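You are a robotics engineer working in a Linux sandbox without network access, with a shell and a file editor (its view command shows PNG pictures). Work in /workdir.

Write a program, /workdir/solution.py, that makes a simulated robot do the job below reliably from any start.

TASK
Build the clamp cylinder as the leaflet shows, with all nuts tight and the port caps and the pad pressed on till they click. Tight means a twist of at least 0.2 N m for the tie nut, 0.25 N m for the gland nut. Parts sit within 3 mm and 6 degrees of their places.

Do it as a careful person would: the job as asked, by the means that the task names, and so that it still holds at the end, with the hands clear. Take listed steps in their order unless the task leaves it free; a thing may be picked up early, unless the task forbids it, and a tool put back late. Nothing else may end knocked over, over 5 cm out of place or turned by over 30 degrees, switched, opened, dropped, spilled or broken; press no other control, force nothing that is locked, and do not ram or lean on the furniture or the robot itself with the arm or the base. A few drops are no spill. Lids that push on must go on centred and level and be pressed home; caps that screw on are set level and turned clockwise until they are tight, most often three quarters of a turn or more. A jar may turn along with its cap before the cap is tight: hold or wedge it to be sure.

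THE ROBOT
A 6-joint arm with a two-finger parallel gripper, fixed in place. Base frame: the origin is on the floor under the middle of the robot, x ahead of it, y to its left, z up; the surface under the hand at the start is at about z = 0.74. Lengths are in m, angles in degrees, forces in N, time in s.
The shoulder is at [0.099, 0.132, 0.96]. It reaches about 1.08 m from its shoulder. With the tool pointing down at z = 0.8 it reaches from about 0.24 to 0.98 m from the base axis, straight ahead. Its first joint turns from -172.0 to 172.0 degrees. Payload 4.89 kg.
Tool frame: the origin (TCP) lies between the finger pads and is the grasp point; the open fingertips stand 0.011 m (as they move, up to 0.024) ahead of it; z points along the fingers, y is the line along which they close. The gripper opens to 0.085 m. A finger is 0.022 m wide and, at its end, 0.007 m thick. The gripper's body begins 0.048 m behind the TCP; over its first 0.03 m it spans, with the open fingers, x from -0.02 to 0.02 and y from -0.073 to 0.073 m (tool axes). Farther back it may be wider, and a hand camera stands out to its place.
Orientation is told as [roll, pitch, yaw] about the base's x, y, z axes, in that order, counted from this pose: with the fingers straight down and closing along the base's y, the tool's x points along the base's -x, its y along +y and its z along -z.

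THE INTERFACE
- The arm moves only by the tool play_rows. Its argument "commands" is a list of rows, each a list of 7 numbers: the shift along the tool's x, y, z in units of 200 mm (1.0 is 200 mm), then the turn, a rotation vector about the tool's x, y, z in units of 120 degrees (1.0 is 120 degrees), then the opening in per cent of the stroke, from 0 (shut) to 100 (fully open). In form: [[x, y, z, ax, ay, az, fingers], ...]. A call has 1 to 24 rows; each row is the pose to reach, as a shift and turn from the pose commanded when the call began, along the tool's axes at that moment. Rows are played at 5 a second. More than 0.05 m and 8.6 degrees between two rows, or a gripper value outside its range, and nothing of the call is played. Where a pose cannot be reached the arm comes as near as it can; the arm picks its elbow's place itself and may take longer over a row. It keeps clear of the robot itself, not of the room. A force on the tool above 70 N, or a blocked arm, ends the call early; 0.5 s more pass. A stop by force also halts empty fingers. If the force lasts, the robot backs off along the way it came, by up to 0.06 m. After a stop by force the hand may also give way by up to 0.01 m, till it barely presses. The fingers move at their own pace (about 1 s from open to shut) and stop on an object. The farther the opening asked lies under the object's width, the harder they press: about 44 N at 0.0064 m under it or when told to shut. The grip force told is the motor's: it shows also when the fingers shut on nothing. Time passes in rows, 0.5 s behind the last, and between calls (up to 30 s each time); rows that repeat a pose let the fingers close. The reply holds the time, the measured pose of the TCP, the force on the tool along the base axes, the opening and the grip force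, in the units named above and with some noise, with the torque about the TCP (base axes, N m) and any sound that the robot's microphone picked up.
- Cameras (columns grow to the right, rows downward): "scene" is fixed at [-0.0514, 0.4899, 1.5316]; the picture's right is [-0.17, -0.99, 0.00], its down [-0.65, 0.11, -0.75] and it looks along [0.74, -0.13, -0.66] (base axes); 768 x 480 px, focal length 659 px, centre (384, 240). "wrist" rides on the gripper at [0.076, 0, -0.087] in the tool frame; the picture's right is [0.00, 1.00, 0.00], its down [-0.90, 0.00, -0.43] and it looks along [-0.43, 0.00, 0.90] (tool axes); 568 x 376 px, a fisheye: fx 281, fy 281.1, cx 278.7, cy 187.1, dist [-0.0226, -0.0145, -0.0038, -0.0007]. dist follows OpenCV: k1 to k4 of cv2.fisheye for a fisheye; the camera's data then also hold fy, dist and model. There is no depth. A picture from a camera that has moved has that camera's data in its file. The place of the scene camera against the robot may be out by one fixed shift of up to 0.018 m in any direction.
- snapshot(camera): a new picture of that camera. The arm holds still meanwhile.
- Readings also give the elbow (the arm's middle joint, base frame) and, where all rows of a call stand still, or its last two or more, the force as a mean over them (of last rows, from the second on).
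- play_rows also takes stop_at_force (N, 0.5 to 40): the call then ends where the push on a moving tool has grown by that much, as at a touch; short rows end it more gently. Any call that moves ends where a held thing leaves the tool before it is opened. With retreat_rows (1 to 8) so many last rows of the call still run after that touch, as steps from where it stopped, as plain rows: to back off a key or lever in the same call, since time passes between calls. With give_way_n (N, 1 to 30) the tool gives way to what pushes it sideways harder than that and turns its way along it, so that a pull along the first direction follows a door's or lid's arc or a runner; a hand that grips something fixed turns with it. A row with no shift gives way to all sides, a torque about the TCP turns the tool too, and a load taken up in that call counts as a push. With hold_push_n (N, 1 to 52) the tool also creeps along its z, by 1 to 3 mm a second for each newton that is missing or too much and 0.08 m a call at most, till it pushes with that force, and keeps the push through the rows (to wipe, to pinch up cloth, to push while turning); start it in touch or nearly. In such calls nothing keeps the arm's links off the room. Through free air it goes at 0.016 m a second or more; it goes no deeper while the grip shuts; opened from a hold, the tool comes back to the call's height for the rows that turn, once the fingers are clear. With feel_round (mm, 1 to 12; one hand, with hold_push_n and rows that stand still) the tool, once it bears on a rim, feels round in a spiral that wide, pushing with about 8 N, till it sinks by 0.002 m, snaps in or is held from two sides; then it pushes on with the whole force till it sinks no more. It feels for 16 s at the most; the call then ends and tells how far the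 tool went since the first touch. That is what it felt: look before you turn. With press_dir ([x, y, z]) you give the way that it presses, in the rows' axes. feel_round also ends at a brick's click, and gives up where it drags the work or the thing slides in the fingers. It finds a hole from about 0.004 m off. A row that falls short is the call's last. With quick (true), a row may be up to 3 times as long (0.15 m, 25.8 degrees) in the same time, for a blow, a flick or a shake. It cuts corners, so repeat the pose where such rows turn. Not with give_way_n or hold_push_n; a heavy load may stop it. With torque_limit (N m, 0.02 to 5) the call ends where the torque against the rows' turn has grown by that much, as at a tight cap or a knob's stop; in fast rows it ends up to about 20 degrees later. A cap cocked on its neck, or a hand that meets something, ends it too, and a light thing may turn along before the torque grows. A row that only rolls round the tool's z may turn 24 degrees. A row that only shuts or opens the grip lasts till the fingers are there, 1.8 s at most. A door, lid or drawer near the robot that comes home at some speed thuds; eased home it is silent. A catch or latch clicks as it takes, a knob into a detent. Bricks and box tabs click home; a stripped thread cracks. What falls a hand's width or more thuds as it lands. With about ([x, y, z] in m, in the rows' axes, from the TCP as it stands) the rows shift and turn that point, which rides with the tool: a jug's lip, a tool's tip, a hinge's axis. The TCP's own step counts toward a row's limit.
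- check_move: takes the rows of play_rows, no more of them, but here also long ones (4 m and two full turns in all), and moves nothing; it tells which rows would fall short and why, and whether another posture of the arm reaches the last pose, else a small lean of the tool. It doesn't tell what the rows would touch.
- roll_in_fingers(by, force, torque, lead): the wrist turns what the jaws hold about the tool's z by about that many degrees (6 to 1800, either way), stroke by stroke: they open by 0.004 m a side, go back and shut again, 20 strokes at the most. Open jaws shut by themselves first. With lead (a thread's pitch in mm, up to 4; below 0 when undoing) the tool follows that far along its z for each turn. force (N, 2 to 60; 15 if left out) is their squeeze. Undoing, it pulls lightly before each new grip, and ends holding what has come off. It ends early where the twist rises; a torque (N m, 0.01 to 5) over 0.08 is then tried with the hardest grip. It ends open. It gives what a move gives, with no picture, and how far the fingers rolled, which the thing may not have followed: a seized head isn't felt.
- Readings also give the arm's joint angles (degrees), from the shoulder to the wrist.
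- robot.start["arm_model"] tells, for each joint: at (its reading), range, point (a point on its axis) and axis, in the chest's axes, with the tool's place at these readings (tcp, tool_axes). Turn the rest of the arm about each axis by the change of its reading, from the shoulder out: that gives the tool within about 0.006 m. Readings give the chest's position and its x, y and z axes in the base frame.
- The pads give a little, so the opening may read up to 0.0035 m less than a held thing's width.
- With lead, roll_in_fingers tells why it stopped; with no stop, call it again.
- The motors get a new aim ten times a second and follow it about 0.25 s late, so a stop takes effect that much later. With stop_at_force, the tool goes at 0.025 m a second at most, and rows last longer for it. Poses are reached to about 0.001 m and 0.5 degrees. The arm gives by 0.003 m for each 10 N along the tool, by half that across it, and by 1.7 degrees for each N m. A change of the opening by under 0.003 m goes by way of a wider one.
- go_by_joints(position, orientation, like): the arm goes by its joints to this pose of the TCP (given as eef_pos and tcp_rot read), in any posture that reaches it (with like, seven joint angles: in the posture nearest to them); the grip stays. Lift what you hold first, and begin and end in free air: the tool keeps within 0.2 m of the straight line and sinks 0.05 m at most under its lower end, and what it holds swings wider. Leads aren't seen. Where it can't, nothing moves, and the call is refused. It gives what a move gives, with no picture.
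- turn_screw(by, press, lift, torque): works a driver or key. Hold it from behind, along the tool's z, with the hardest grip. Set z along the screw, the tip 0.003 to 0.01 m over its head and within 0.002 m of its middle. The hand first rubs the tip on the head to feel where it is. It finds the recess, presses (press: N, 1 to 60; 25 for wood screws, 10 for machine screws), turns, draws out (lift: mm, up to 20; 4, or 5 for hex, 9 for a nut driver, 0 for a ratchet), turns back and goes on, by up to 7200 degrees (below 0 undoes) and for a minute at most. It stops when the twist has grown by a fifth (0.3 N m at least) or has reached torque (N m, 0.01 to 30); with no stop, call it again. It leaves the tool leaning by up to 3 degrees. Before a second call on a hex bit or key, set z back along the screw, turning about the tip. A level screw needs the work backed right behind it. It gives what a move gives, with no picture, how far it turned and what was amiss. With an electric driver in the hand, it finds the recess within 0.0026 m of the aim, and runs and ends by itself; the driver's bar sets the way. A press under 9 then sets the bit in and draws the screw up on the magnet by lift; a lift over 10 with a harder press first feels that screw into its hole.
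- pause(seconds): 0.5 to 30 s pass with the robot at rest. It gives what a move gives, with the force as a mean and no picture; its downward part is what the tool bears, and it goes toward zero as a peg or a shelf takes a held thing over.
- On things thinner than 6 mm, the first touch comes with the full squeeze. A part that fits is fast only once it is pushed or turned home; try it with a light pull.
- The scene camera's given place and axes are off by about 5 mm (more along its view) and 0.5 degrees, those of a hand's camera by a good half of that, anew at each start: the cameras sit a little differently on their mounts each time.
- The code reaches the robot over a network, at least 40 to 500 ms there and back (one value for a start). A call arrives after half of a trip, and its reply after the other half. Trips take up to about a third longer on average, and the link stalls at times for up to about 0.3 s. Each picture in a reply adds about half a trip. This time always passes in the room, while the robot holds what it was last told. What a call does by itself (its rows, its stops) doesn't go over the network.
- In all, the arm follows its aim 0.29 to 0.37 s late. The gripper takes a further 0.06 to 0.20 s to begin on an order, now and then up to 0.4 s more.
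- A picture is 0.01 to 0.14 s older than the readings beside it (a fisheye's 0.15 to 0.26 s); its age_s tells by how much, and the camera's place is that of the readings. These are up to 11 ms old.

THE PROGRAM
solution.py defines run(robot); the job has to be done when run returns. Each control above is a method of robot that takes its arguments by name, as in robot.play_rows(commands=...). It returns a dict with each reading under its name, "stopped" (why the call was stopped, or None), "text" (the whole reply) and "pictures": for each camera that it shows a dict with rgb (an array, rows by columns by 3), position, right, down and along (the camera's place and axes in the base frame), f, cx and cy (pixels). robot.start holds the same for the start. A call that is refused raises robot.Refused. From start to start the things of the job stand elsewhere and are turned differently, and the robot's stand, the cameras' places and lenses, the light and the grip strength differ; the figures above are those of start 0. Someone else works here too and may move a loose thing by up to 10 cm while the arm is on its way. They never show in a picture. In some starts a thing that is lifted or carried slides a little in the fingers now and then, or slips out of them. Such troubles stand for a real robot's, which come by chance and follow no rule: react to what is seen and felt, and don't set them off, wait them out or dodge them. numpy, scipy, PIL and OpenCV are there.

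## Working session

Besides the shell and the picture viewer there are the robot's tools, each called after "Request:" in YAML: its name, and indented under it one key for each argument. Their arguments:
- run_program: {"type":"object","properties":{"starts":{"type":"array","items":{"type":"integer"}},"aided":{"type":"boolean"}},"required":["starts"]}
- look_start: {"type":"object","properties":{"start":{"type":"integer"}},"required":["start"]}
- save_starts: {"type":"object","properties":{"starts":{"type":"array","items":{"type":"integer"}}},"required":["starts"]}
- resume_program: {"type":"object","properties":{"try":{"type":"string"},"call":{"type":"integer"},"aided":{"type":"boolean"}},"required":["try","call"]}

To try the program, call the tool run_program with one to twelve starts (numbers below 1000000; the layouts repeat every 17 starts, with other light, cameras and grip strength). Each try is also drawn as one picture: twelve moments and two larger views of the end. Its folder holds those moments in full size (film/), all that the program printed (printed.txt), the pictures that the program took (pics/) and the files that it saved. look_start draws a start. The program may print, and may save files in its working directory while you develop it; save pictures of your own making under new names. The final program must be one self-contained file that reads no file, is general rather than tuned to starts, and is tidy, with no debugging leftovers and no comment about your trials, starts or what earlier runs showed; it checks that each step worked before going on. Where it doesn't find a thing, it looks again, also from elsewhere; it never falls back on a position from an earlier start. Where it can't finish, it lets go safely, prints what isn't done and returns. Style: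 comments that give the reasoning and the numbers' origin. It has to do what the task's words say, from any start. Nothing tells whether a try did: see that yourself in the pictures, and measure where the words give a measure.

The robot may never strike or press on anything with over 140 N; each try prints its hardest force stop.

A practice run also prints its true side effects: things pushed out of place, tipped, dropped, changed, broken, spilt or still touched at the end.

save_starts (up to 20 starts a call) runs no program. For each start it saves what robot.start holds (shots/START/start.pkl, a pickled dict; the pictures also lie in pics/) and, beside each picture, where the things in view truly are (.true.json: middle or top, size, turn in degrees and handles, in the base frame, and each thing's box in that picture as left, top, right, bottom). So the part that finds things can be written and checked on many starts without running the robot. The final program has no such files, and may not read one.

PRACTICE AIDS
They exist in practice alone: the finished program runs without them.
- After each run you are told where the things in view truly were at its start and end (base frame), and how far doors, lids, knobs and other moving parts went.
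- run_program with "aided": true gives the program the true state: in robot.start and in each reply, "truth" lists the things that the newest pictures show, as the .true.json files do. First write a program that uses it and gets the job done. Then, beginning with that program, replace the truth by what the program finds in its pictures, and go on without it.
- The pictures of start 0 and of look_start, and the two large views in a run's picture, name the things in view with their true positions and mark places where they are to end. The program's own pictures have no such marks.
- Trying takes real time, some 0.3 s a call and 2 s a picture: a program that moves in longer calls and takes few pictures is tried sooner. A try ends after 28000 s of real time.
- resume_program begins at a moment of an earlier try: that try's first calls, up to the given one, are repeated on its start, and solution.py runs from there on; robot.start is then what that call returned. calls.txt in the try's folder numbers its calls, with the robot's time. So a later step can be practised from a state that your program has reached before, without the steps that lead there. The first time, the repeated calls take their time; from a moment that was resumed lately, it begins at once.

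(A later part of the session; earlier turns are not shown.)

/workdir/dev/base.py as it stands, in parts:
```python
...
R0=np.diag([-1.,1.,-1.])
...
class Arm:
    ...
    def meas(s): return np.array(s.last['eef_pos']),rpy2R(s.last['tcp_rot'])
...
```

View /workdir/v/a.png

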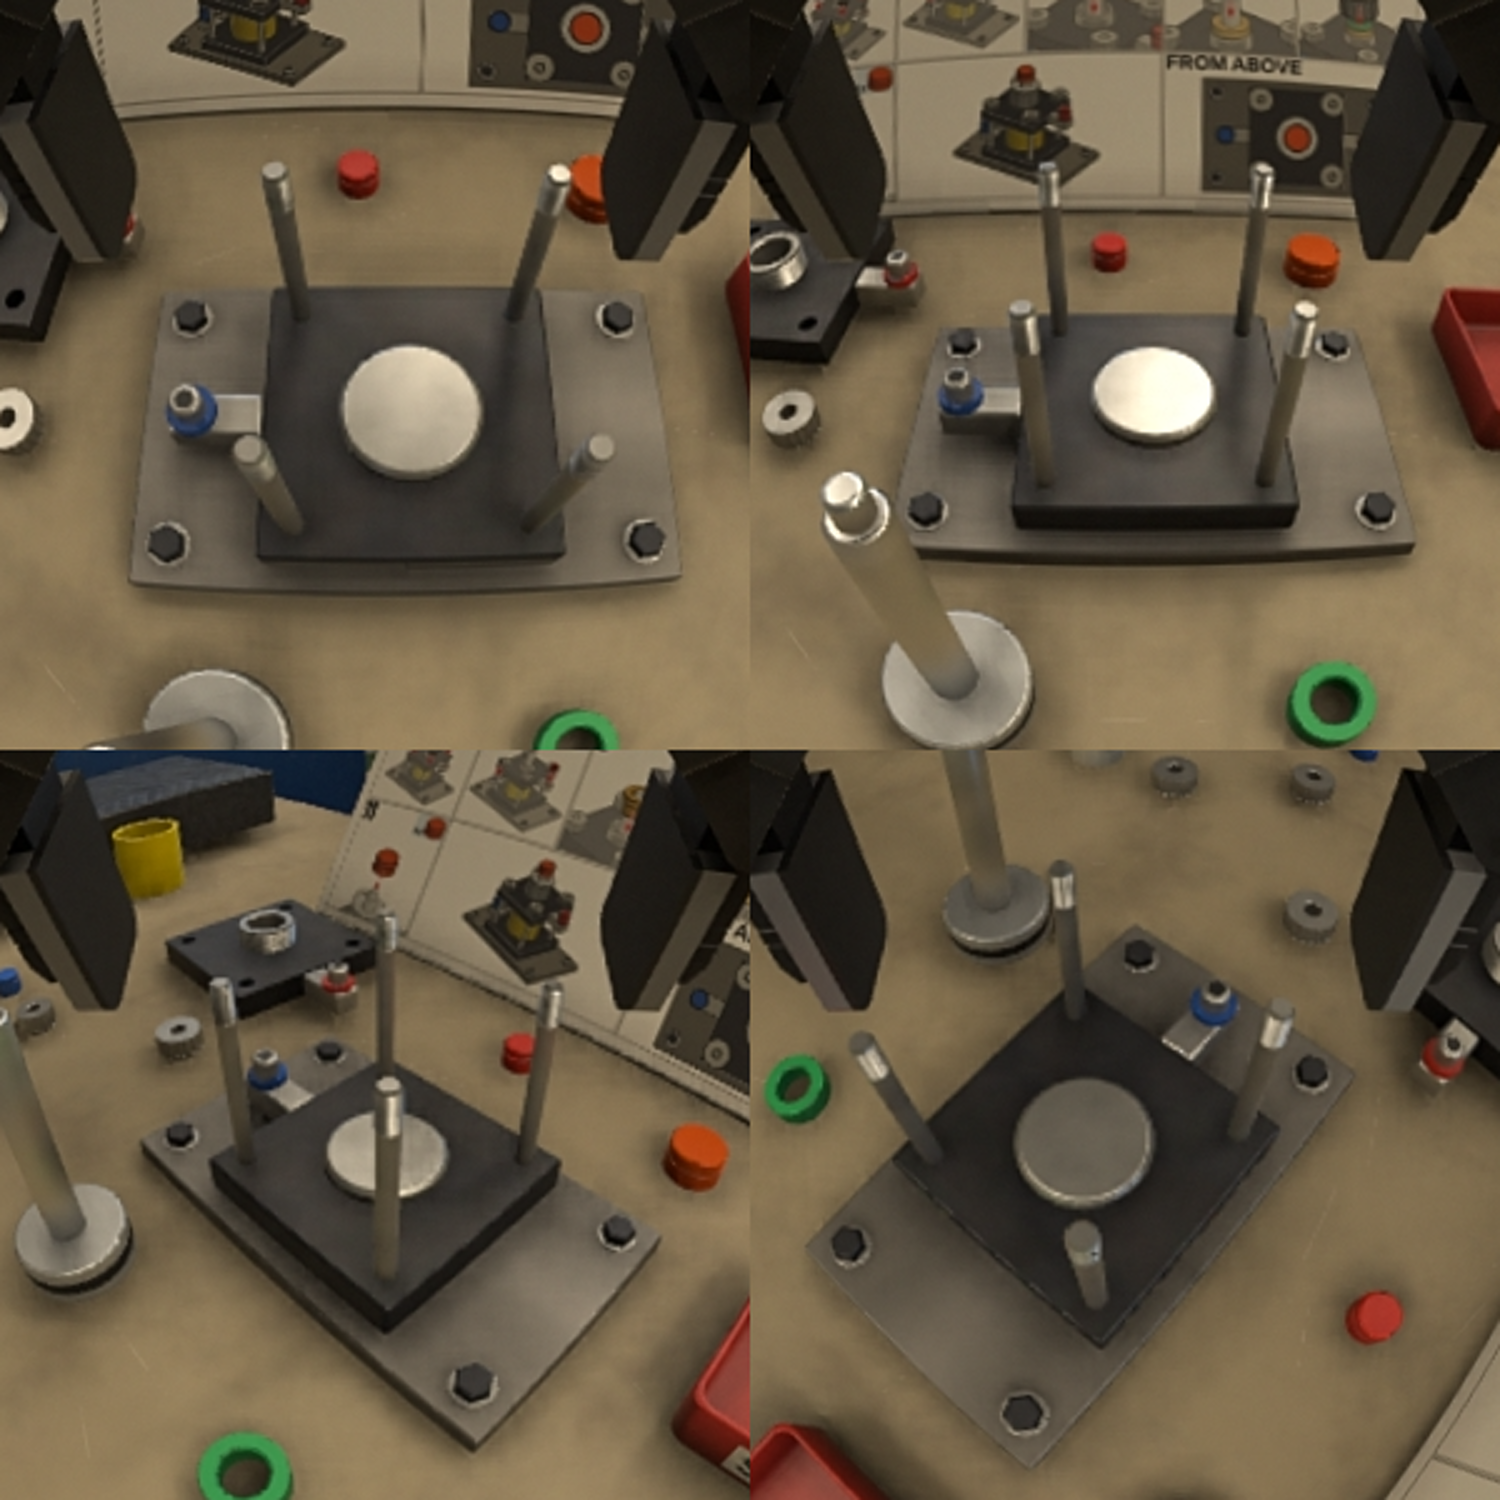

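View /workdir/v/b.png

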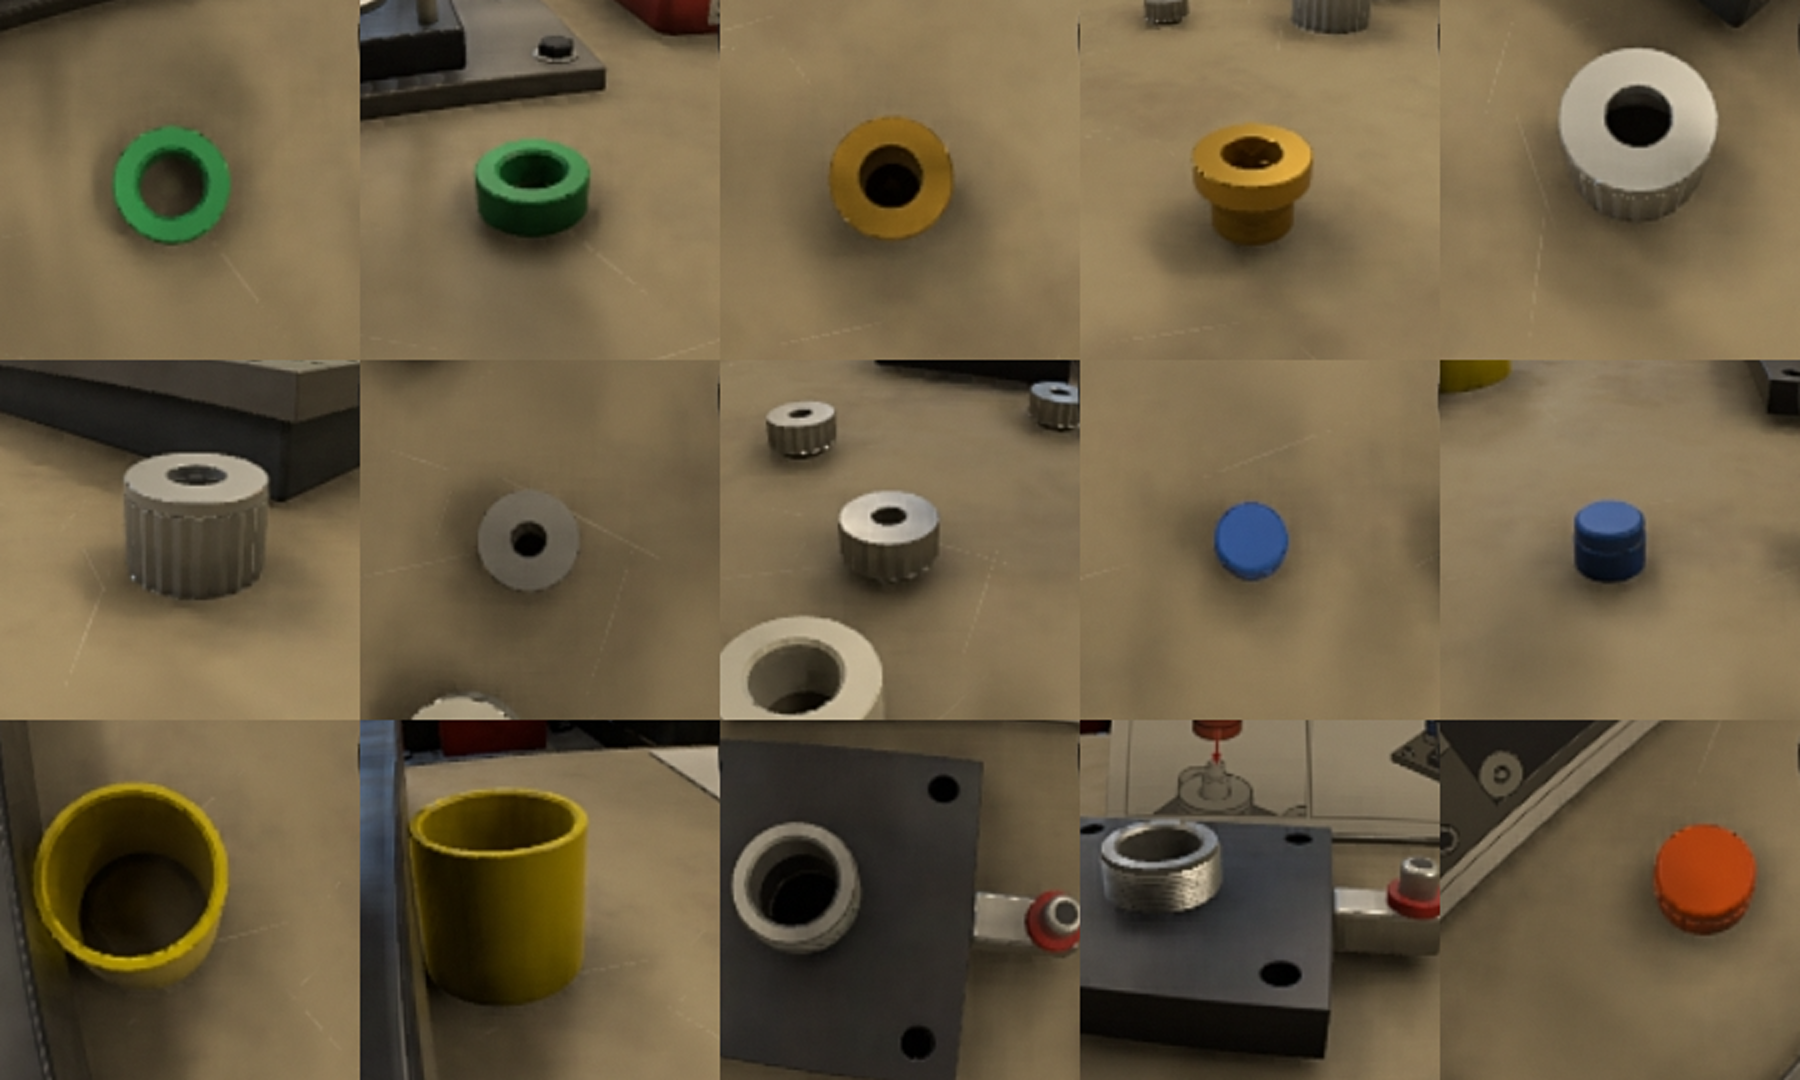

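```bash
cd /workdir; cat > dev/vis.py <<'E'
import numpy as np, cv2
from scipy.spatial.transform import Rotation as Rot
from scipy.optimize import least_squares
from scipy.ndimage import map_coordinates
MM=1e-3
def rotv(v): return cv2.Rodrigues(np.asarray(v,float))[0]
def rz(a): c,s=np.cos(a),np.sin(a); return np.array([[c,-s,0],[s,c,0],[0,0,1.]])
class View:
    def __init__(s,pic,mount=np.zeros(6)):
        s.rgb=pic['rgb']; s.p0=np.array(pic['position'],float)
        u,_,v=np.linalg.svd(np.array([pic['right'],pic['down'],pic['along']],float).T); s.R0=u@v
        s.f=np.array([pic['f'],pic.get('fy',pic['f'])]); s.c=np.array([pic['cx'],pic['cy']]); s.k=pic['dist'] if pic.get('model')=='fisheye' else None
        s.img=cv2.GaussianBlur(np.sqrt(s.rgb.astype(np.float32)+4)*16,(0,0),0.7)
        s.set_mount(mount)
    def set_mount(s,m): s.p=s.p0+s.R0@m[:3]; s.R=s.R0@rotv(m[3:6])
    def project(s,P):
        q=(np.asarray(P)-s.p)@s.R
        if s.k is None: return q[...,:2]/q[...,2:]*s.f+s.c
        r=np.hypot(q[...,0],q[...,1])+1e-12; t=np.arctan2(r,q[...,2]); t2=t*t; k=s.k
        return q[...,:2]*(t*(1+t2*(k[0]+t2*(k[1]+t2*(k[2]+t2*k[3]))))/r)[...,None]*s.f+s.c
    def rays(s,uv):
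        m=(np.asarray(uv,float)-s.c)/s.f; d=np.hypot(m[...,0],m[...,1])+1e-12
        if s.k is None: t=np.arctan(d)
        else:
            t=d.copy();k=s.k
            for _ in range(8): t2=t*t; t=d/(1+t2*(k[0]+t2*(k[1]+t2*(k[2]+t2*k[3]))))
        return np.concatenate([m*(np.sin(t)/d)[...,None],np.cos(t)[...,None]],-1)@s.R.T
    def on_plane(s,uv,z):
        d=s.rays(uv); return s.p+d*((z-s.p[2])/d[...,2])[...,None]
    def sample(s,uv):
        sh=uv.shape[:-1]; m=uv.reshape(-1,2)
        return np.stack([map_coordinates(s.img[...,c],[m[:,1],m[:,0]],order=1,mode='nearest') for c in range(3)],-1).reshape(*sh,3)
def tube(r,z0,z1,ri=0,x=0,y=0): return ('tube',np.array([x,y,r,ri,z0,z1])*MM)
def box(x0,x1,y0,y1,z0,z1): return ('box',np.array([x0,y0,z0,x1,y1,z1])*MM)
def blocked(solids,P,C):
    D=C-P; L=np.linalg.norm(D,axis=1); D=D/L[:,None]; D=np.where(np.abs(D)<1e-9,1e-9,D); hit=np.zeros(len(P),bool); e=0.15*MM
    for kind,a in solids:
        if kind=='box':
            t0=(a[:3]+e-P)/D; t1=(a[3:]-e-P)/D
            hit|=np.maximum(np.minimum(t0,t1).max(1),0)<np.minimum(np.maximum(t0,t1).min(1),L)
        else:
            t0=(a[4]+e-P[:,2])/D[:,2]; t1=(a[5]-e-P[:,2])/D[:,2]
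            q=P[:,:2]-a[:2]; A=(D[:,:2]**2).sum(1); mid=-(q*D[:,:2]).sum(1)/A; d2=(q**2).sum(1)-A*mid**2
            h=np.sqrt(np.maximum((a[2]-e)**2-d2,0)/A)
            lo=np.maximum(np.maximum(np.minimum(t0,t1),mid-h),0); hi=np.minimum(np.minimum(np.maximum(t0,t1),mid+h),L)
            h=np.sqrt(np.maximum((a[3]+e)**2-d2,0)/A) if a[3] else 0
            hit|=(lo<hi)&~((lo>=mid-h)&(hi<=mid+h))
    return hit
def outline(solids,C,counts=None,step=1.5*MM):
    """fixed number of samples per solid if counts given"""
    P=[];T=[];I=[];cn=[]; it=iter(counts) if counts is not None else None
    def N(l):
        n=next(it) if it else max(2,int(l/step)); cn.append(n); return (np.arange(n)+.5)/n
    for i,(kind,a) in enumerate(solids):
        if kind=='box':
            for ax in range(3):
                o=[j for j in range(3) if j!=ax]
                for b in (0,3):
                    for c in (0,3):
                        t=N((a[ax+3]-a[ax])/2); p=np.zeros((len(t),3)); p[:,ax]=a[ax]+t*(a[ax+3]-a[ax]); p[:,o[0]]=a[o[0]+b]; p[:,o[1]]=a[o[1]+c]
                        P.append(p);T.append(np.tile(np.eye(3)[ax],(len(t),1)));I.append(np.full(len(t),i*10+(0 if ax==2 else 1 if c else 2)))
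        else:
            for j,(r,z) in enumerate(((a[2],a[5]),(a[2],a[4]),(a[3],a[5]),(a[3],a[4]))):
                if r==0: continue
                t=N(2*np.pi*r)*2*np.pi; c,s=np.cos(t),np.sin(t)
                P.append(np.c_[a[0]+r*c,a[1]+r*s,0*t+z]);T.append(np.c_[-s,c,0*t]);I.append(np.full(len(t),i*10+1+j))
            d=C[:2]-a[:2]; b=np.arctan2(d[1],d[0]); w=np.arccos(min(1,a[2]/np.hypot(*d)))
            for t0 in (b-w,b+w):
                t=N(a[5]-a[4]); P.append(np.c_[0*t+a[0]+a[2]*np.cos(t0),0*t+a[1]+a[2]*np.sin(t0),a[4]+t*(a[5]-a[4])]);T.append(np.tile([0,0,1.],(len(t),1)));I.append(np.full(len(t),i*10))
    return np.vstack(P),np.vstack(T),np.concatenate(I),cn
def find_edges(v,uv,n,reach):
    s=np.arange(-reach-1,reach+1.01,.5)
    prof=v.sample(uv[:,None]+n[:,None]*s[None,:,None])
    g=np.linalg.norm(prof[:,2:]-prof[:,:-2],axis=2); s=s[1:-1]
    pk=(g[:,1:-1]>=g[:,:-2])&(g[:,1:-1]>g[:,2:])
    sc=np.where(pk,g[:,1:-1]*np.exp(-.5*(s[1:-1]/reach)**2*2),0); k=sc.argmax(1)+1; i=np.arange(len(uv))
    a,b,c=g[i,k-1],g[i,k],g[i,k+1]
    return s[k]+.25*(a-c)/np.minimum(a-2*b+c,-1e-6), np.where(sc.max(1)>0,b,0)
E
cat > dev/meas.py <<'E'
import sys,pickle; sys.path.insert(0,'/workdir/dev')
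from vis import *
from base import *
def fit(views,model,par,free,reaches=(5,3,2,1.5,1.5),skip=lambda I:np.zeros(len(I),bool),vmax=290,verbose=True):
    """model(par)->(solids,R,p); par dict in mm / deg, with m0..m5 mount, df,dcx,dcy"""
    f0=[(v.f.copy(),v.c.copy()) for v in views]
    def setp(x):
        for k,a in zip(free,x): par[k]=a
        m=np.array([par.get(f'm{i}',0) for i in range(6)],float); m[:3]*=MM; m[3:]=np.radians(m[3:])
        for v,(f,c) in zip(views,f0): v.set_mount(m); v.f=f+par.get('df',0); v.c=c+[par.get('dcx',0),par.get('dcy',0)]
        return model(par)
    x=np.array([par.get(k,0) for k in free],float); x0=x.copy()
    for reach in reaches:
        S,R,p=setp(x); obs=[]
        for v in views:
            C=(v.p-p)@R; P,T,I,cn=outline(S,C); ok=~blocked(S,P,C)&~skip(I)
            W=P@R.T+p; uv=v.project(W); t=v.project(W+T@R.T*1e-4)-uv; t/=np.linalg.norm(t,axis=1)[:,None]+1e-12; n=np.c_[-t[:,1],t[:,0]]
            ok&=(uv[:,1]>4)&(uv[:,1]<vmax)&(np.abs(uv[:,0]-280)<250)&~((uv[:,1]>220)&(np.abs(uv[:,0]-280)>85))
            d,g=find_edges(v,uv,n,reach); ok&=g>3
            obs.append((cn,ok,(uv+n*d[:,None])[ok],n[ok],np.minimum(g[ok]/15,1),I[ok]))
        def res(x,raw=False):
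            S,R,p=setp(x); out=[]
            for v,(cn,ok,e,n,w,I) in zip(views,obs):
                P=outline(S,(v.p-p)@R,cn)[0][ok]; out.append(((v.project(P@R.T+p)-e)*n).sum(1)*(1 if raw else w))
            return out if raw else np.concatenate(out+[(x-x0)*.02])
        sol=least_squares(res,x,loss='cauchy',f_scale=reach/5,max_nfev=8,x_scale=1.,diff_step=None); x=sol.x
    r=res(x,True); setp(x)
    if verbose:
        print({k:round(float(a),2) for k,a in zip(free,x)}); print('cost',round(sol.cost,1),'med',[round(float(np.median(np.abs(a))),2) for a in r])
    return obs,r
def overlay(v,model,par,f=3,box=None):
    S,R,p=model(par); C=(v.p-p)@R; P,T,I,cn=outline(S,C); ok=~blocked(S,P,C); uv=v.project(P[ok]@R.T+p)
    im=cv2.resize(v.rgb[:,:,::-1],None,fx=f,fy=f,interpolation=cv2.INTER_CUBIC)
    for q in uv: cv2.circle(im,tuple(np.round(((q+.5)*f-.5)*16).astype(int).tolist()),12,(255,0,255),-1,cv2.LINE_AA,4)
    if box is None: c=(uv.min(0)+uv.max(0))/2; box=(int(c[0]),int(c[1]),150)
    x,y,h=box; x=np.clip(x,h,568-h); y=np.clip(y,h,376-h)
    return im[(y-h)*f:(y+h)*f,(x-h)*f:(x+h)*f][::-1,::-1]
E
python3 - <<'E'
import sys; sys.path.insert(0,'/workdir/dev')
from meas import *
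L=pickle.load(open('/workdir/runs/003_start0/log.pkl','rb'))
V=[View(r['pictures']['wrist']) for t,r in L]
def px(x,y,ox,oy): return np.array([130+299-((x-ox+.5)/2.5-.5),30+299-((y-oy+.5)/2.5-.5)])
def tri(a,b):
    A=np.zeros((3,3));B=np.zeros(3)
    for v,u in ((V[3],px(*a,0,0)),(V[10],px(*b,750,0))):
        d=v.rays(u); M=np.eye(3)-np.outer(d,d); A+=M;B+=M@v.p
    return np.linalg.solve(A,B)
c=tri((412,410),(1154,392)); print(c)
for n,a,b in (('rod',(275,172),(1048,169)),('rod',(559,177),(1263,170)),('rod',(250,446),(1021,311)),('rod',(600,448),(1306,312)),('nip',(185,399),(957,378)),('bolt',(190,316),(962,340)),('bolt',(647,540),(1377,506)),('blk',(258,555),(1014,510)),('blk',(565,553),(1298,507)),('blk',(541,288),(1264,316)),('pl',(130,580),(897,548)),('pl',(681,576),(1414,545)),('pl',(642,293),(1352,329))):
    P=tri(a,b); print(n,np.round(((P-[c[0],c[1],.74])@rz(np.radians(135)))*1000,1))
E
```

```text
[0.73958084 0.34517119 0.76911643]
rod [ 39.6 -41.7 103.1]
rod [-38.9 -39.2 104.9]
rod [ 40.   37.1 102.9]
rod [-39.1  38.7 104.3]
nip [76.8 -1.2 35.4]
bolt [ 85.6 -45.1  14.1]
bolt [-84.2  45.6  14.4]
blk [51.  48.8 20.2]
blk [-50.6  49.6  22.4]
blk [-51.7 -52.8  21.9]
pl [98.9 58.4  5.8]
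pl [-100.1   59.1    5.8]
pl [-99.2 -58.9   9. ]
```

```bash
cd /workdir; cat > dev/m1.py <<'E'
import sys; sys.path.insert(0,'/workdir/dev')
from meas import *
L=pickle.load(open('/workdir/runs/003_start0/log.pkl','rb'))
V=[View(r['pictures']['wrist']) for t,r in L]
def fix(q):
    S=[box(-q['pl'],q['pl'],-q['pw'],q['pw'],0,q['ph']),box(-q['b'],q['b'],-q['b'],q['b'],q['ph'],q['bh']),tube(q['sr'],q['bh'],q['sh'])]
    for a in(-1,1):
        for b in(-1,1): S.append(tube(q['rr'],q['bh'],q['rh'],0,a*q['rx'],b*q['rx']))
    for a in(-1,1):
        for b in(-1,1): S.append(tube(q['br'],q['ph'],q['bz'],0,a*q['bx'],b*q['by']))
    S+=[tube(q['cr'],q['c0'],q['c1'],0,q['nx']),tube(q['nr'],q['c1'],q['nh'],0,q['nx']),box(q['b'],q['ax'],-q['aw'],q['aw'],q['a0'],q['c0'])]
    return S,rz(np.radians(q['yaw'])),np.array([q['x'],q['y'],q['z']])*MM
par=dict(x=739.6,y=345.2,z=740,yaw=135,pl=100,pw=60,ph=8,b=51,bh=22,sr=24.5,sh=28,rr=4,rh=104,rx=39,br=6,bz=14,bx=85,by=45,cr=8.5,c0=23,c1=26,nx=77,nr=5,nh=35,ax=85,aw=7,a0=10)
if __name__=='__main__':
    M=[f'm{i}' for i in range(6)]
    fit(V[:13],fix,par,['x','y','yaw']+M,reaches=(6,4,3))
    fr=[k for k in par if k not in('z','a0')]
    fit(V[:13],fix,par,fr,reaches=(3,2,1.5,1.5))
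    pickle.dump(par,open('/workdir/dev/par.pkl','wb'))
    cv2.imwrite('/workdir/v/a.png',np.vstack([np.hstack([overlay(V[i],fix,par,3,(280,180,135)) for i in r]) for r in ((3,10),(11,6))]))
E
time python3 dev/m1.py
```

```text
{'x': 743.0, 'y': 346.78, 'yaw': 134.86, 'm0': -1.76, 'm1': 3.14, 'm2': 2.88, 'm3': 0.22, 'm4': 0.04, 'm5': 0.06}
cost 2817.9 med [0.7, 0.64, 0.7, 0.79, 0.6, 0.5, 0.47, 0.49, 0.71, 0.73, 0.67, 0.68, 0.71]
{'x': 742.98, 'y': 346.9, 'yaw': 134.96, 'pl': 98.8, 'pw': 59.35, 'ph': 10.86, 'b': 50.65, 'bh': 25.52, 'sr': 23.55, 'sh': 30.62, 'rr': 3.66, 'rh': 105.24, 'rx': 39.05, 'br': 6.3, 'bz': 12.28, 'bx': 85.19, 'by': 45.11, 'cr': 9.08, 'c0': 25.67, 'c1': 25.94, 'nx': 76.05, 'nr': 5.35, 'nh': 36.43, 'ax': 84.75, 'aw': 7.29, 'm0': -1.64, 'm1': 2.46, 'm2': 2.47, 'm3': -0.09, 'm4': 0.02, 'm5': -0.06}
cost 811.3 med [0.42, 0.41, 0.39, 0.42, 0.41, 0.4, 0.36, 0.38, 0.36, 0.37, 0.38, 0.36, 0.42]
real	1m41.651s
user	1m45.534s
sys	0m0.508s
```

View /workdir/v/a.png

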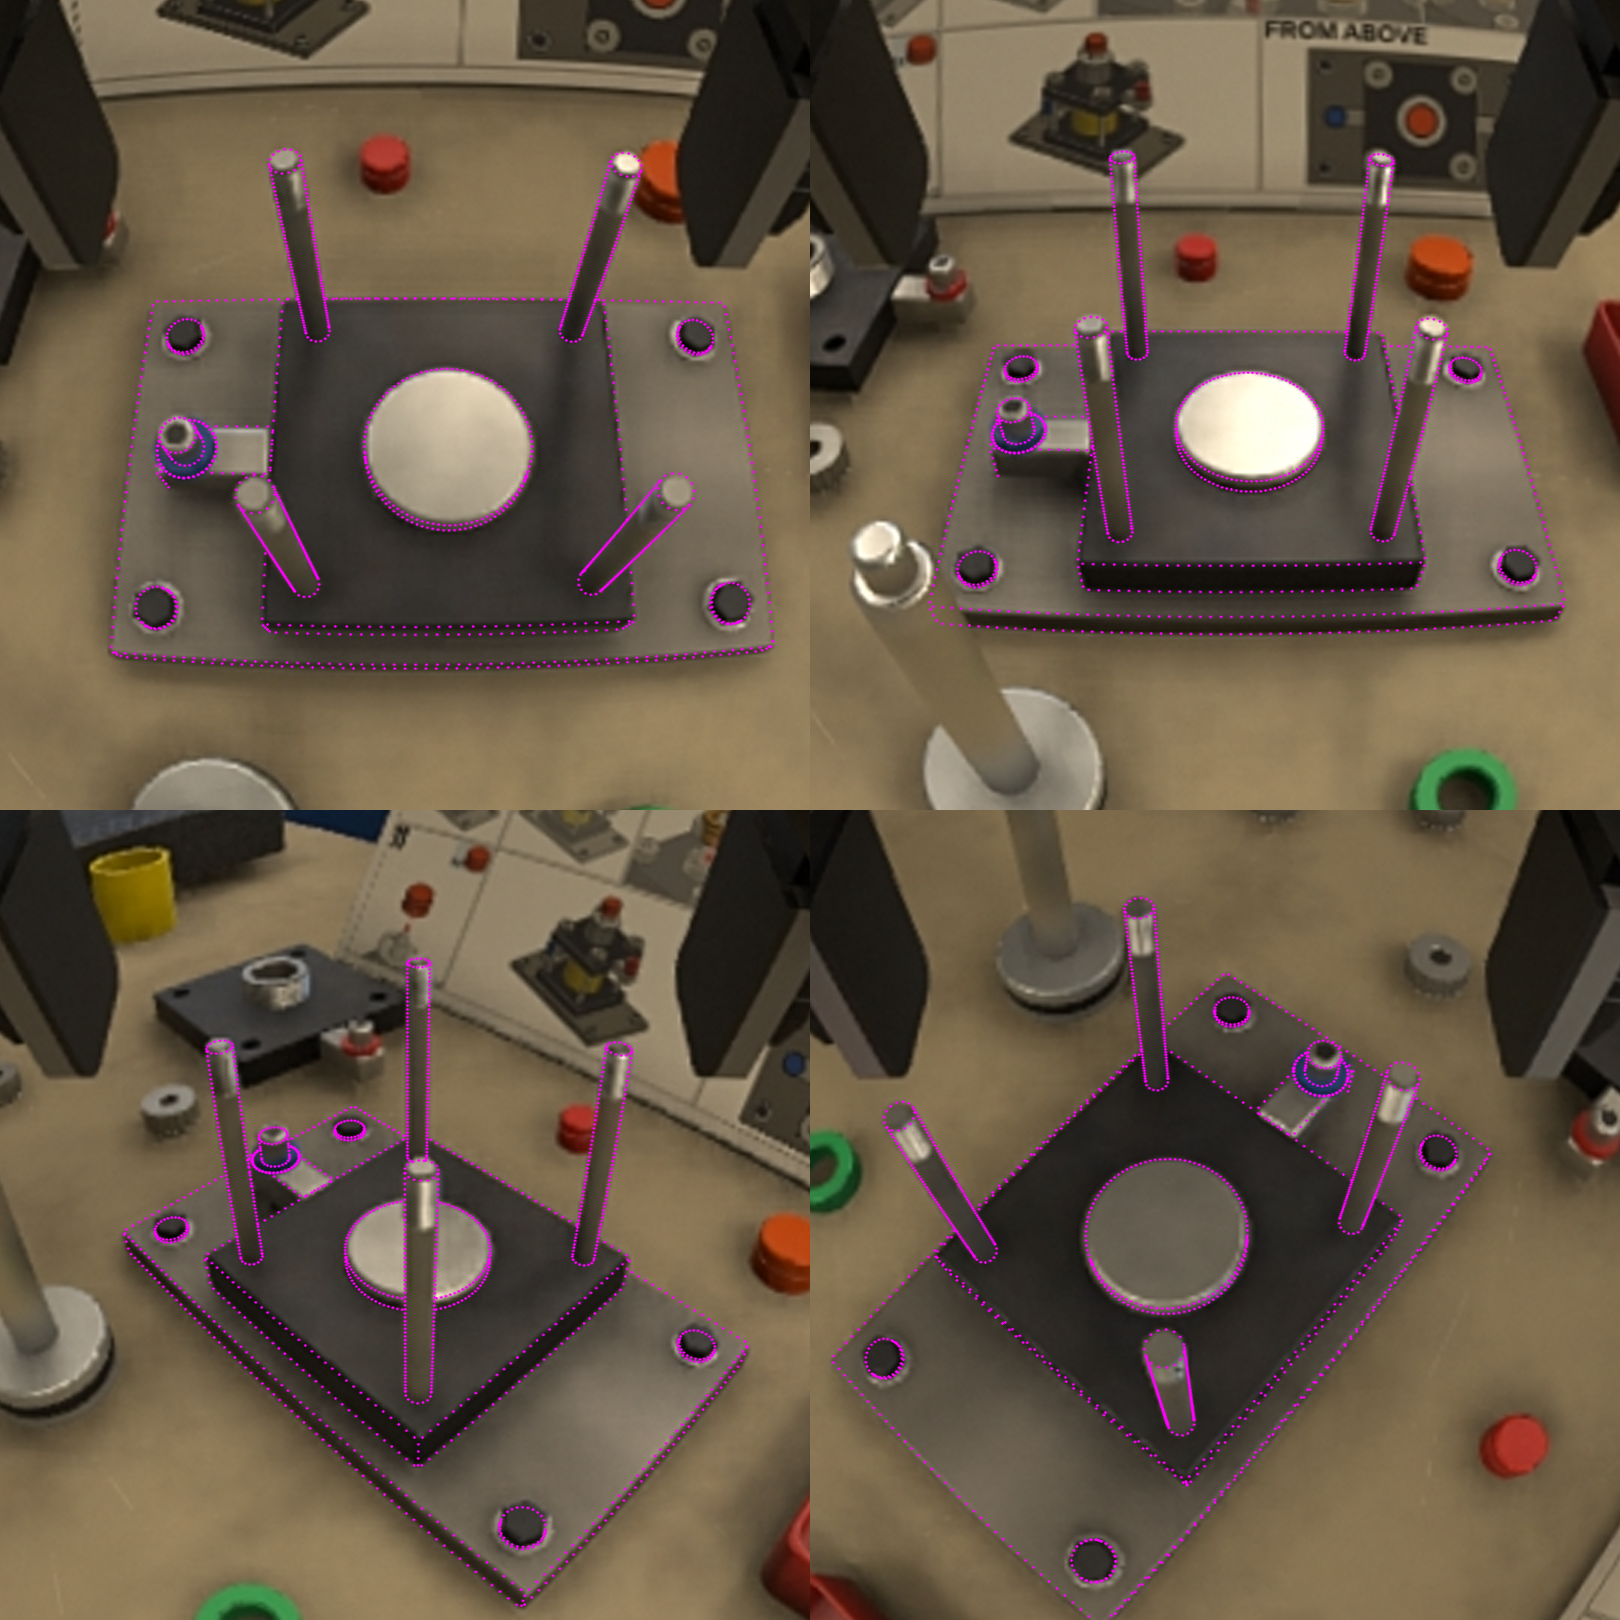

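```bash
cd /workdir; python3 - <<'E'
s=open('dev/meas.py').read()
s=s.replace("""        sol=least_squares(res,x,loss='cauchy',f_scale=reach/5,max_nfev=8,x_scale=1.,diff_step=None); x=sol.x
""","""        r0=res(x); J=np.stack([(res(x+e*.01)-r0)/.01 for e in np.eye(len(x))],1); d=np.zeros(len(x))
        for _ in range(15):
            w=1/(1+((r0+J@d)/(reach/4))**2); w[-len(x):]=1; H=J.T@(J*w[:,None]); d=-np.linalg.solve(H,J.T@(w*r0))
        x=x+d
""").replace("round(sol.cost,1)","round(float(np.mean(np.log1p((np.concatenate(r)/.3)**2))),4)")
open('dev/meas.py','w').write(s)
E
cat > dev/m2.py <<'E'
from m1 import *
par=pickle.load(open('/workdir/dev/par.pkl','rb'))
par.update(c0=23,c1=27,bz=16,a0=11)
fr=[k for k in par if k not in('z','a0','c0','c1')]
obs,r=fit(V[:13],fix,par,fr,reaches=(2,1.5,1.5,1.5))
I=np.concatenate([o[5] for o in obs]); rr=np.concatenate(r); w=np.concatenate([o[4] for o in obs])
for i in np.unique(I): m=I==i; print(i,m.sum(),'%.2f %.2f %.2f'%(np.median(rr[m]),np.median(np.abs(rr[m])),w[m].mean()),end=' | ')
print()
for v in V[:13]:
    q=dict(par); fit([v],fix,q,['x','y','z','yaw'],reaches=(1.5,1.5),verbose=False); print(np.round([q[k]-par[k] for k in ('x','y','z','yaw')],2))
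q=dict(par); fit(V[:13],fix,q,fr+['df','dcx','dcy'],reaches=(1.5,1.5,1.5))
E
cd dev; time python3 m2.py
```

```text
{'x': 742.99, 'y': 346.87, 'yaw': 134.95, 'pl': 99.01, 'pw': 59.45, 'ph': 10.69, 'b': 50.71, 'bh': 25.48, 'sr': 23.42, 'sh': 31.0, 'rr': 3.66, 'rh': 105.46, 'rx': 39.1, 'br': 6.26, 'bz': 14.32, 'bx': 85.28, 'by': 45.13, 'cr': 9.07, 'nx': 76.18, 'nr': 5.4, 'nh': 36.66, 'ax': 84.79, 'aw': 7.47, 'm0': -1.62, 'm1': 2.62, 'm2': 2.13, 'm3': -0.05, 'm4': 0.01, 'm5': -0.05}
cost 1.2234 med [0.4, 0.4, 0.39, 0.43, 0.44, 0.41, 0.38, 0.42, 0.4, 0.38, 0.42, 0.39, 0.45]
0 58 -0.11 0.77 0.85 | 1 2332 -0.00 0.56 0.73 | 2 626 0.04 0.56 0.92 | 10 104 0.00 0.40 0.96 | 11 1536 0.00 0.37 0.97 | 12 497 0.03 0.29 0.94 | 20 72 -0.07 0.53 1.00 | 21 1213 -0.02 0.40 1.00 | 22 461 -0.00 0.68 0.98 | 30 1267 -0.01 0.35 0.90 | 31 174 0.69 0.95 0.99 | 32 105 0.18 0.30 0.82 | 40 1298 -0.04 0.33 0.87 | 41 166 0.46 0.68 0.92 | 42 105 0.08 0.25 0.76 | 50 1297 0.10 0.41 0.82 | 51 191 0.55 0.72 0.93 | 52 100 0.00 0.34 0.71 | 60 1309 -0.02 0.31 0.84 | 61 187 0.01 0.50 0.86 | 62 107 0.08 0.32 0.73 | 70 48 -0.02 0.26 1.00 | 71 312 -0.26 0.43 1.00 | 72 175 0.31 0.35 1.00 | 80 50 0.01 0.27 1.00 | 81 329 -0.28 0.45 1.00 | 82 183 0.27 0.33 1.00 | 90 50 -0.02 0.22 1.00 | 91 324 -0.22 0.39 1.00 | 92 181 0.42 0.43 1.00 | 100 50 0.02 0.16 1.00 | 101 334 -0.24 0.36 1.00 | 102 185 0.18 0.30 1.00 | 110 52 0.07 0.15 0.98 | 111 436 -0.23 0.42 0.97 | 112 252 0.66 0.81 0.98 | 120 146 0.09 0.32 0.97 | 121 284 -0.10 0.32 0.98 | 122 136 0.53 0.70 0.90 | 130 64 0.22 0.38 0.87 | 131 217 -0.44 0.50 0.97 | 132 76 -0.15 0.45 0.81 | 
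[-0.09 -0.39 -0.42 -0.09]
[ 0.04  0.1  -0.23 -0.03]
[-0.03 -0.04 -0.32 -0.07]
[ 0.06  0.12 -0.38  0.06]
[ 0.01 -0.04 -0.02  0.04]
[-0.05  0.04  0.25  0.06]
[ 0.26 -0.07  0.33  0.01]
[ 0.23  0.08  0.58 -0.  ]
[ 0.06  0.04 -0.03 -0.01]
[-0.13  0.03  0.29  0.01]
[-0.06 -0.08  0.2   0.04]
[-0.02  0.02  0.06  0.02]
[-0.12 -0.01  0.11  0.06]
{'x': 743.01, 'y': 346.86, 'yaw': 134.97, 'pl': 99.18, 'pw': 59.54, 'ph': 10.61, 'b': 50.73, 'bh': 25.57, 'sr': 23.43, 'sh': 31.15, 'rr': 3.67, 'rh': 105.54, 'rx': 39.13, 'br': 6.36, 'bz': 12.28, 'bx': 85.45, 'by': 45.25, 'cr': 9.07, 'nx': 76.23, 'nr': 5.41, 'nh': 36.79, 'ax': 84.87, 'aw': 7.47, 'm0': -1.71, 'm1': 2.71, 'm2': 2.07, 'm3': -1.12, 'm4': -0.32, 'm5': -0.09, 'df': -0.23, 'dcx': -1.72, 'dcy': 5.23}
cost 1.2089 med [0.38, 0.39, 0.39, 0.42, 0.42, 0.41, 0.38, 0.41, 0.38, 0.38, 0.42, 0.38, 0.44]
real	0m27.170s
user	0m26.632s
sys	0m0.506s
```

```bash
cd /workdir; cat > dev/m3.py <<'E'
from m1 import *
M=dict(m0=-1.62,m1=2.62,m2=2.13,m3=-.05,m4=.01,m5=-.05)
def pose(q): return rz(np.radians(q.get('yaw',0))),np.array([q['x'],q['y'],q['z']])*MM
def ring(q): return ([tube(q['r'],0,q['h'],q.get('ri',0))],*pose(q))
def bush(q): return ([tube(q['r'],q['h1'],q['h'],q['ri']),tube(q['r1'],0,q['h1'],q['ri'])],*pose(q))
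def gn(q): return ([tube(q['r'],q['h']-3,q['h'],q['ri']),tube(q['r'],0,q['h']-3,18)],*pose(q))
def rod(q): return ([tube(q['r'],0,q['h1']),tube(q['r2'],q['h1'],q['h2']),tube(q['r3'],q['h2'],q['h'])],*pose(q))
def head(q):
    S=[box(-q['b'],q['b'],-q['b'],q['b'],q['b0'],q['bh']),tube(q['r'],q['bh'],q['h'],q['ri'])]
    for a in(-1,1):
        for b in(-1,1): S.append(tube(q['rr'],q['bh']-.01,q['bh'],0,a*q['rx'],b*q['rx']))
    S+=[tube(q['cr'],q['c0'],q['c1'],0,q['nx']),tube(q['nr'],q['c1'],q['nh'],0,q['nx']),box(q['b'],q['ax'],-q['aw'],q['aw'],q['b0'],q['c0'])]
    return (S,*pose(q))
jobs=[('wiper',ring,[13,14,15],dict(x=699,y=222,r=14.5,ri=9,h=11)),('bush',bush,[16,17,18],dict(x=758,y=20,r=16.5,ri=8.5,h=24,h1=16,r1=11.5)),
('gn',gn,[19,20,21],dict(x=945,y=-22,r=23,ri=9.5,h=32)),('rod',rod,[22,23,24,10,12],dict(x=618,y=312,r=24.5,h1=14,r2=8,h2=115,r3=5,h=125)),
('ring',ring,[28,29,30],dict(x=479,y=369,r=16,ri=9,h=16)),('nut',ring,[28,29,30],dict(x=520,y=408,r=13,ri=4.5,h=15)),('cap',ring,[31,32,33],dict(x=479,y=537,r=9.5,h=14.5)),
('barrel',ring,[34,35,36],dict(x=538,y=715,r=29,ri=25,h=55)),('head',head,[37,38,39],dict(x=667,y=554,yaw=-50,b=51,b0=4,bh=21,r=16.5,ri=12,h=34,rr=4.7,rx=39,cr=9,c0=20,c1=23,nx=76,nr=5.4,nh=32,ax=85,aw=7.5)),('pad',ring,[40,41,11],dict(x=887,y=365,r=15,h=16.5))]
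ov=[]
for n,mod,ids,q in jobs:
    fr=list(q); q.update(M,z=740); print(n)
    vs=[V[i] for i in ids]
    fit(vs,mod,q,['x','y']+(['yaw'] if 'yaw' in q else []),reaches=(8,5,3),verbose=False)
    fit(vs,mod,q,fr,reaches=(4,3,2,1.5,1.5))
    for v in (vs[0],vs[2]):
        S,R,p=mod(q); c=v.project(p+[0,0,q['h']/2000]); h={'rod':130,'head':130,'barrel':75,'gn':60}.get(n,45)
        ov.append(cv2.resize(overlay(v,mod,q,4,(int(c[0]),int(c[1]),h)),(360,360),interpolation=cv2.INTER_AREA))
cv2.imwrite('/workdir/v/a.png',np.vstack([np.hstack(ov[k:k+5]) for k in range(0,20,5)]))
E
cd dev; time python3 m3.py
```

```text
wiper
{'x': 699.74, 'y': 222.77, 'r': 14.32, 'ri': 8.91, 'h': 10.88}
cost 1.0259 med [0.35, 0.35, 0.32]
bush
{'x': 759.07, 'y': 20.67, 'r': 16.19, 'ri': 8.4, 'h': 24.01, 'h1': 16.4, 'r1': 11.83}
cost 1.0203 med [0.41, 0.36, 0.26]
gn
{'x': 945.57, 'y': -22.11, 'r': 22.42, 'ri': 9.33, 'h': 31.77}
cost 1.3905 med [0.38, 0.43, 0.43]
rod
{'x': 617.96, 'y': 312.51, 'r': 23.93, 'h1': 19.46, 'r2': 7.9, 'h2': 116.43, 'r3': 4.3, 'h': 125.02}
cost 1.0814 med [0.3, 0.26, 0.61, 0.31, 0.26]
ring
{'x': 478.98, 'y': 368.9, 'r': 15.9, 'ri': 8.5, 'h': 15.94}
cost 0.9908 med [0.29, 0.28, 0.49]
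nut
{'x': 520.35, 'y': 408.07, 'r': 12.55, 'ri': 4.32, 'h': 15.4}
cost 0.8476 med [0.23, 0.28, 0.23]
cap
{'x': 479.9, 'y': 537.18, 'r': 9.23, 'h': 13.7}
cost 0.8269 med [0.27, 0.22, 0.34]
barrel
{'x': 538.77, 'y': 715.94, 'r': 28.82, 'ri': 25.06, 'h': 54.55}
cost 1.0394 med [0.23, 0.36, 0.49]
head
{'x': 667.9, 'y': 554.38, 'yaw': -50.33, 'b': 51.02, 'b0': 4.6, 'bh': 20.19, 'r': 17.13, 'ri': 12.86, 'h': 34.33, 'rr': 4.67, 'rx': 39.11, 'cr': 8.84, 'c0': 19.31, 'c1': 23.03, 'nx': 76.31, 'nr': 5.26, 'nh': 31.45, 'ax': 84.87, 'aw': 6.87}
cost 0.9418 med [0.35, 0.25, 0.24]
pad
{'x': 887.4, 'y': 365.41, 'r': 14.42, 'h': 15.62}
cost 1.1394 med [0.56, 0.35, 0.31]
real	0m4.643s
user	0m4.629s
sys	0m0.343s
```

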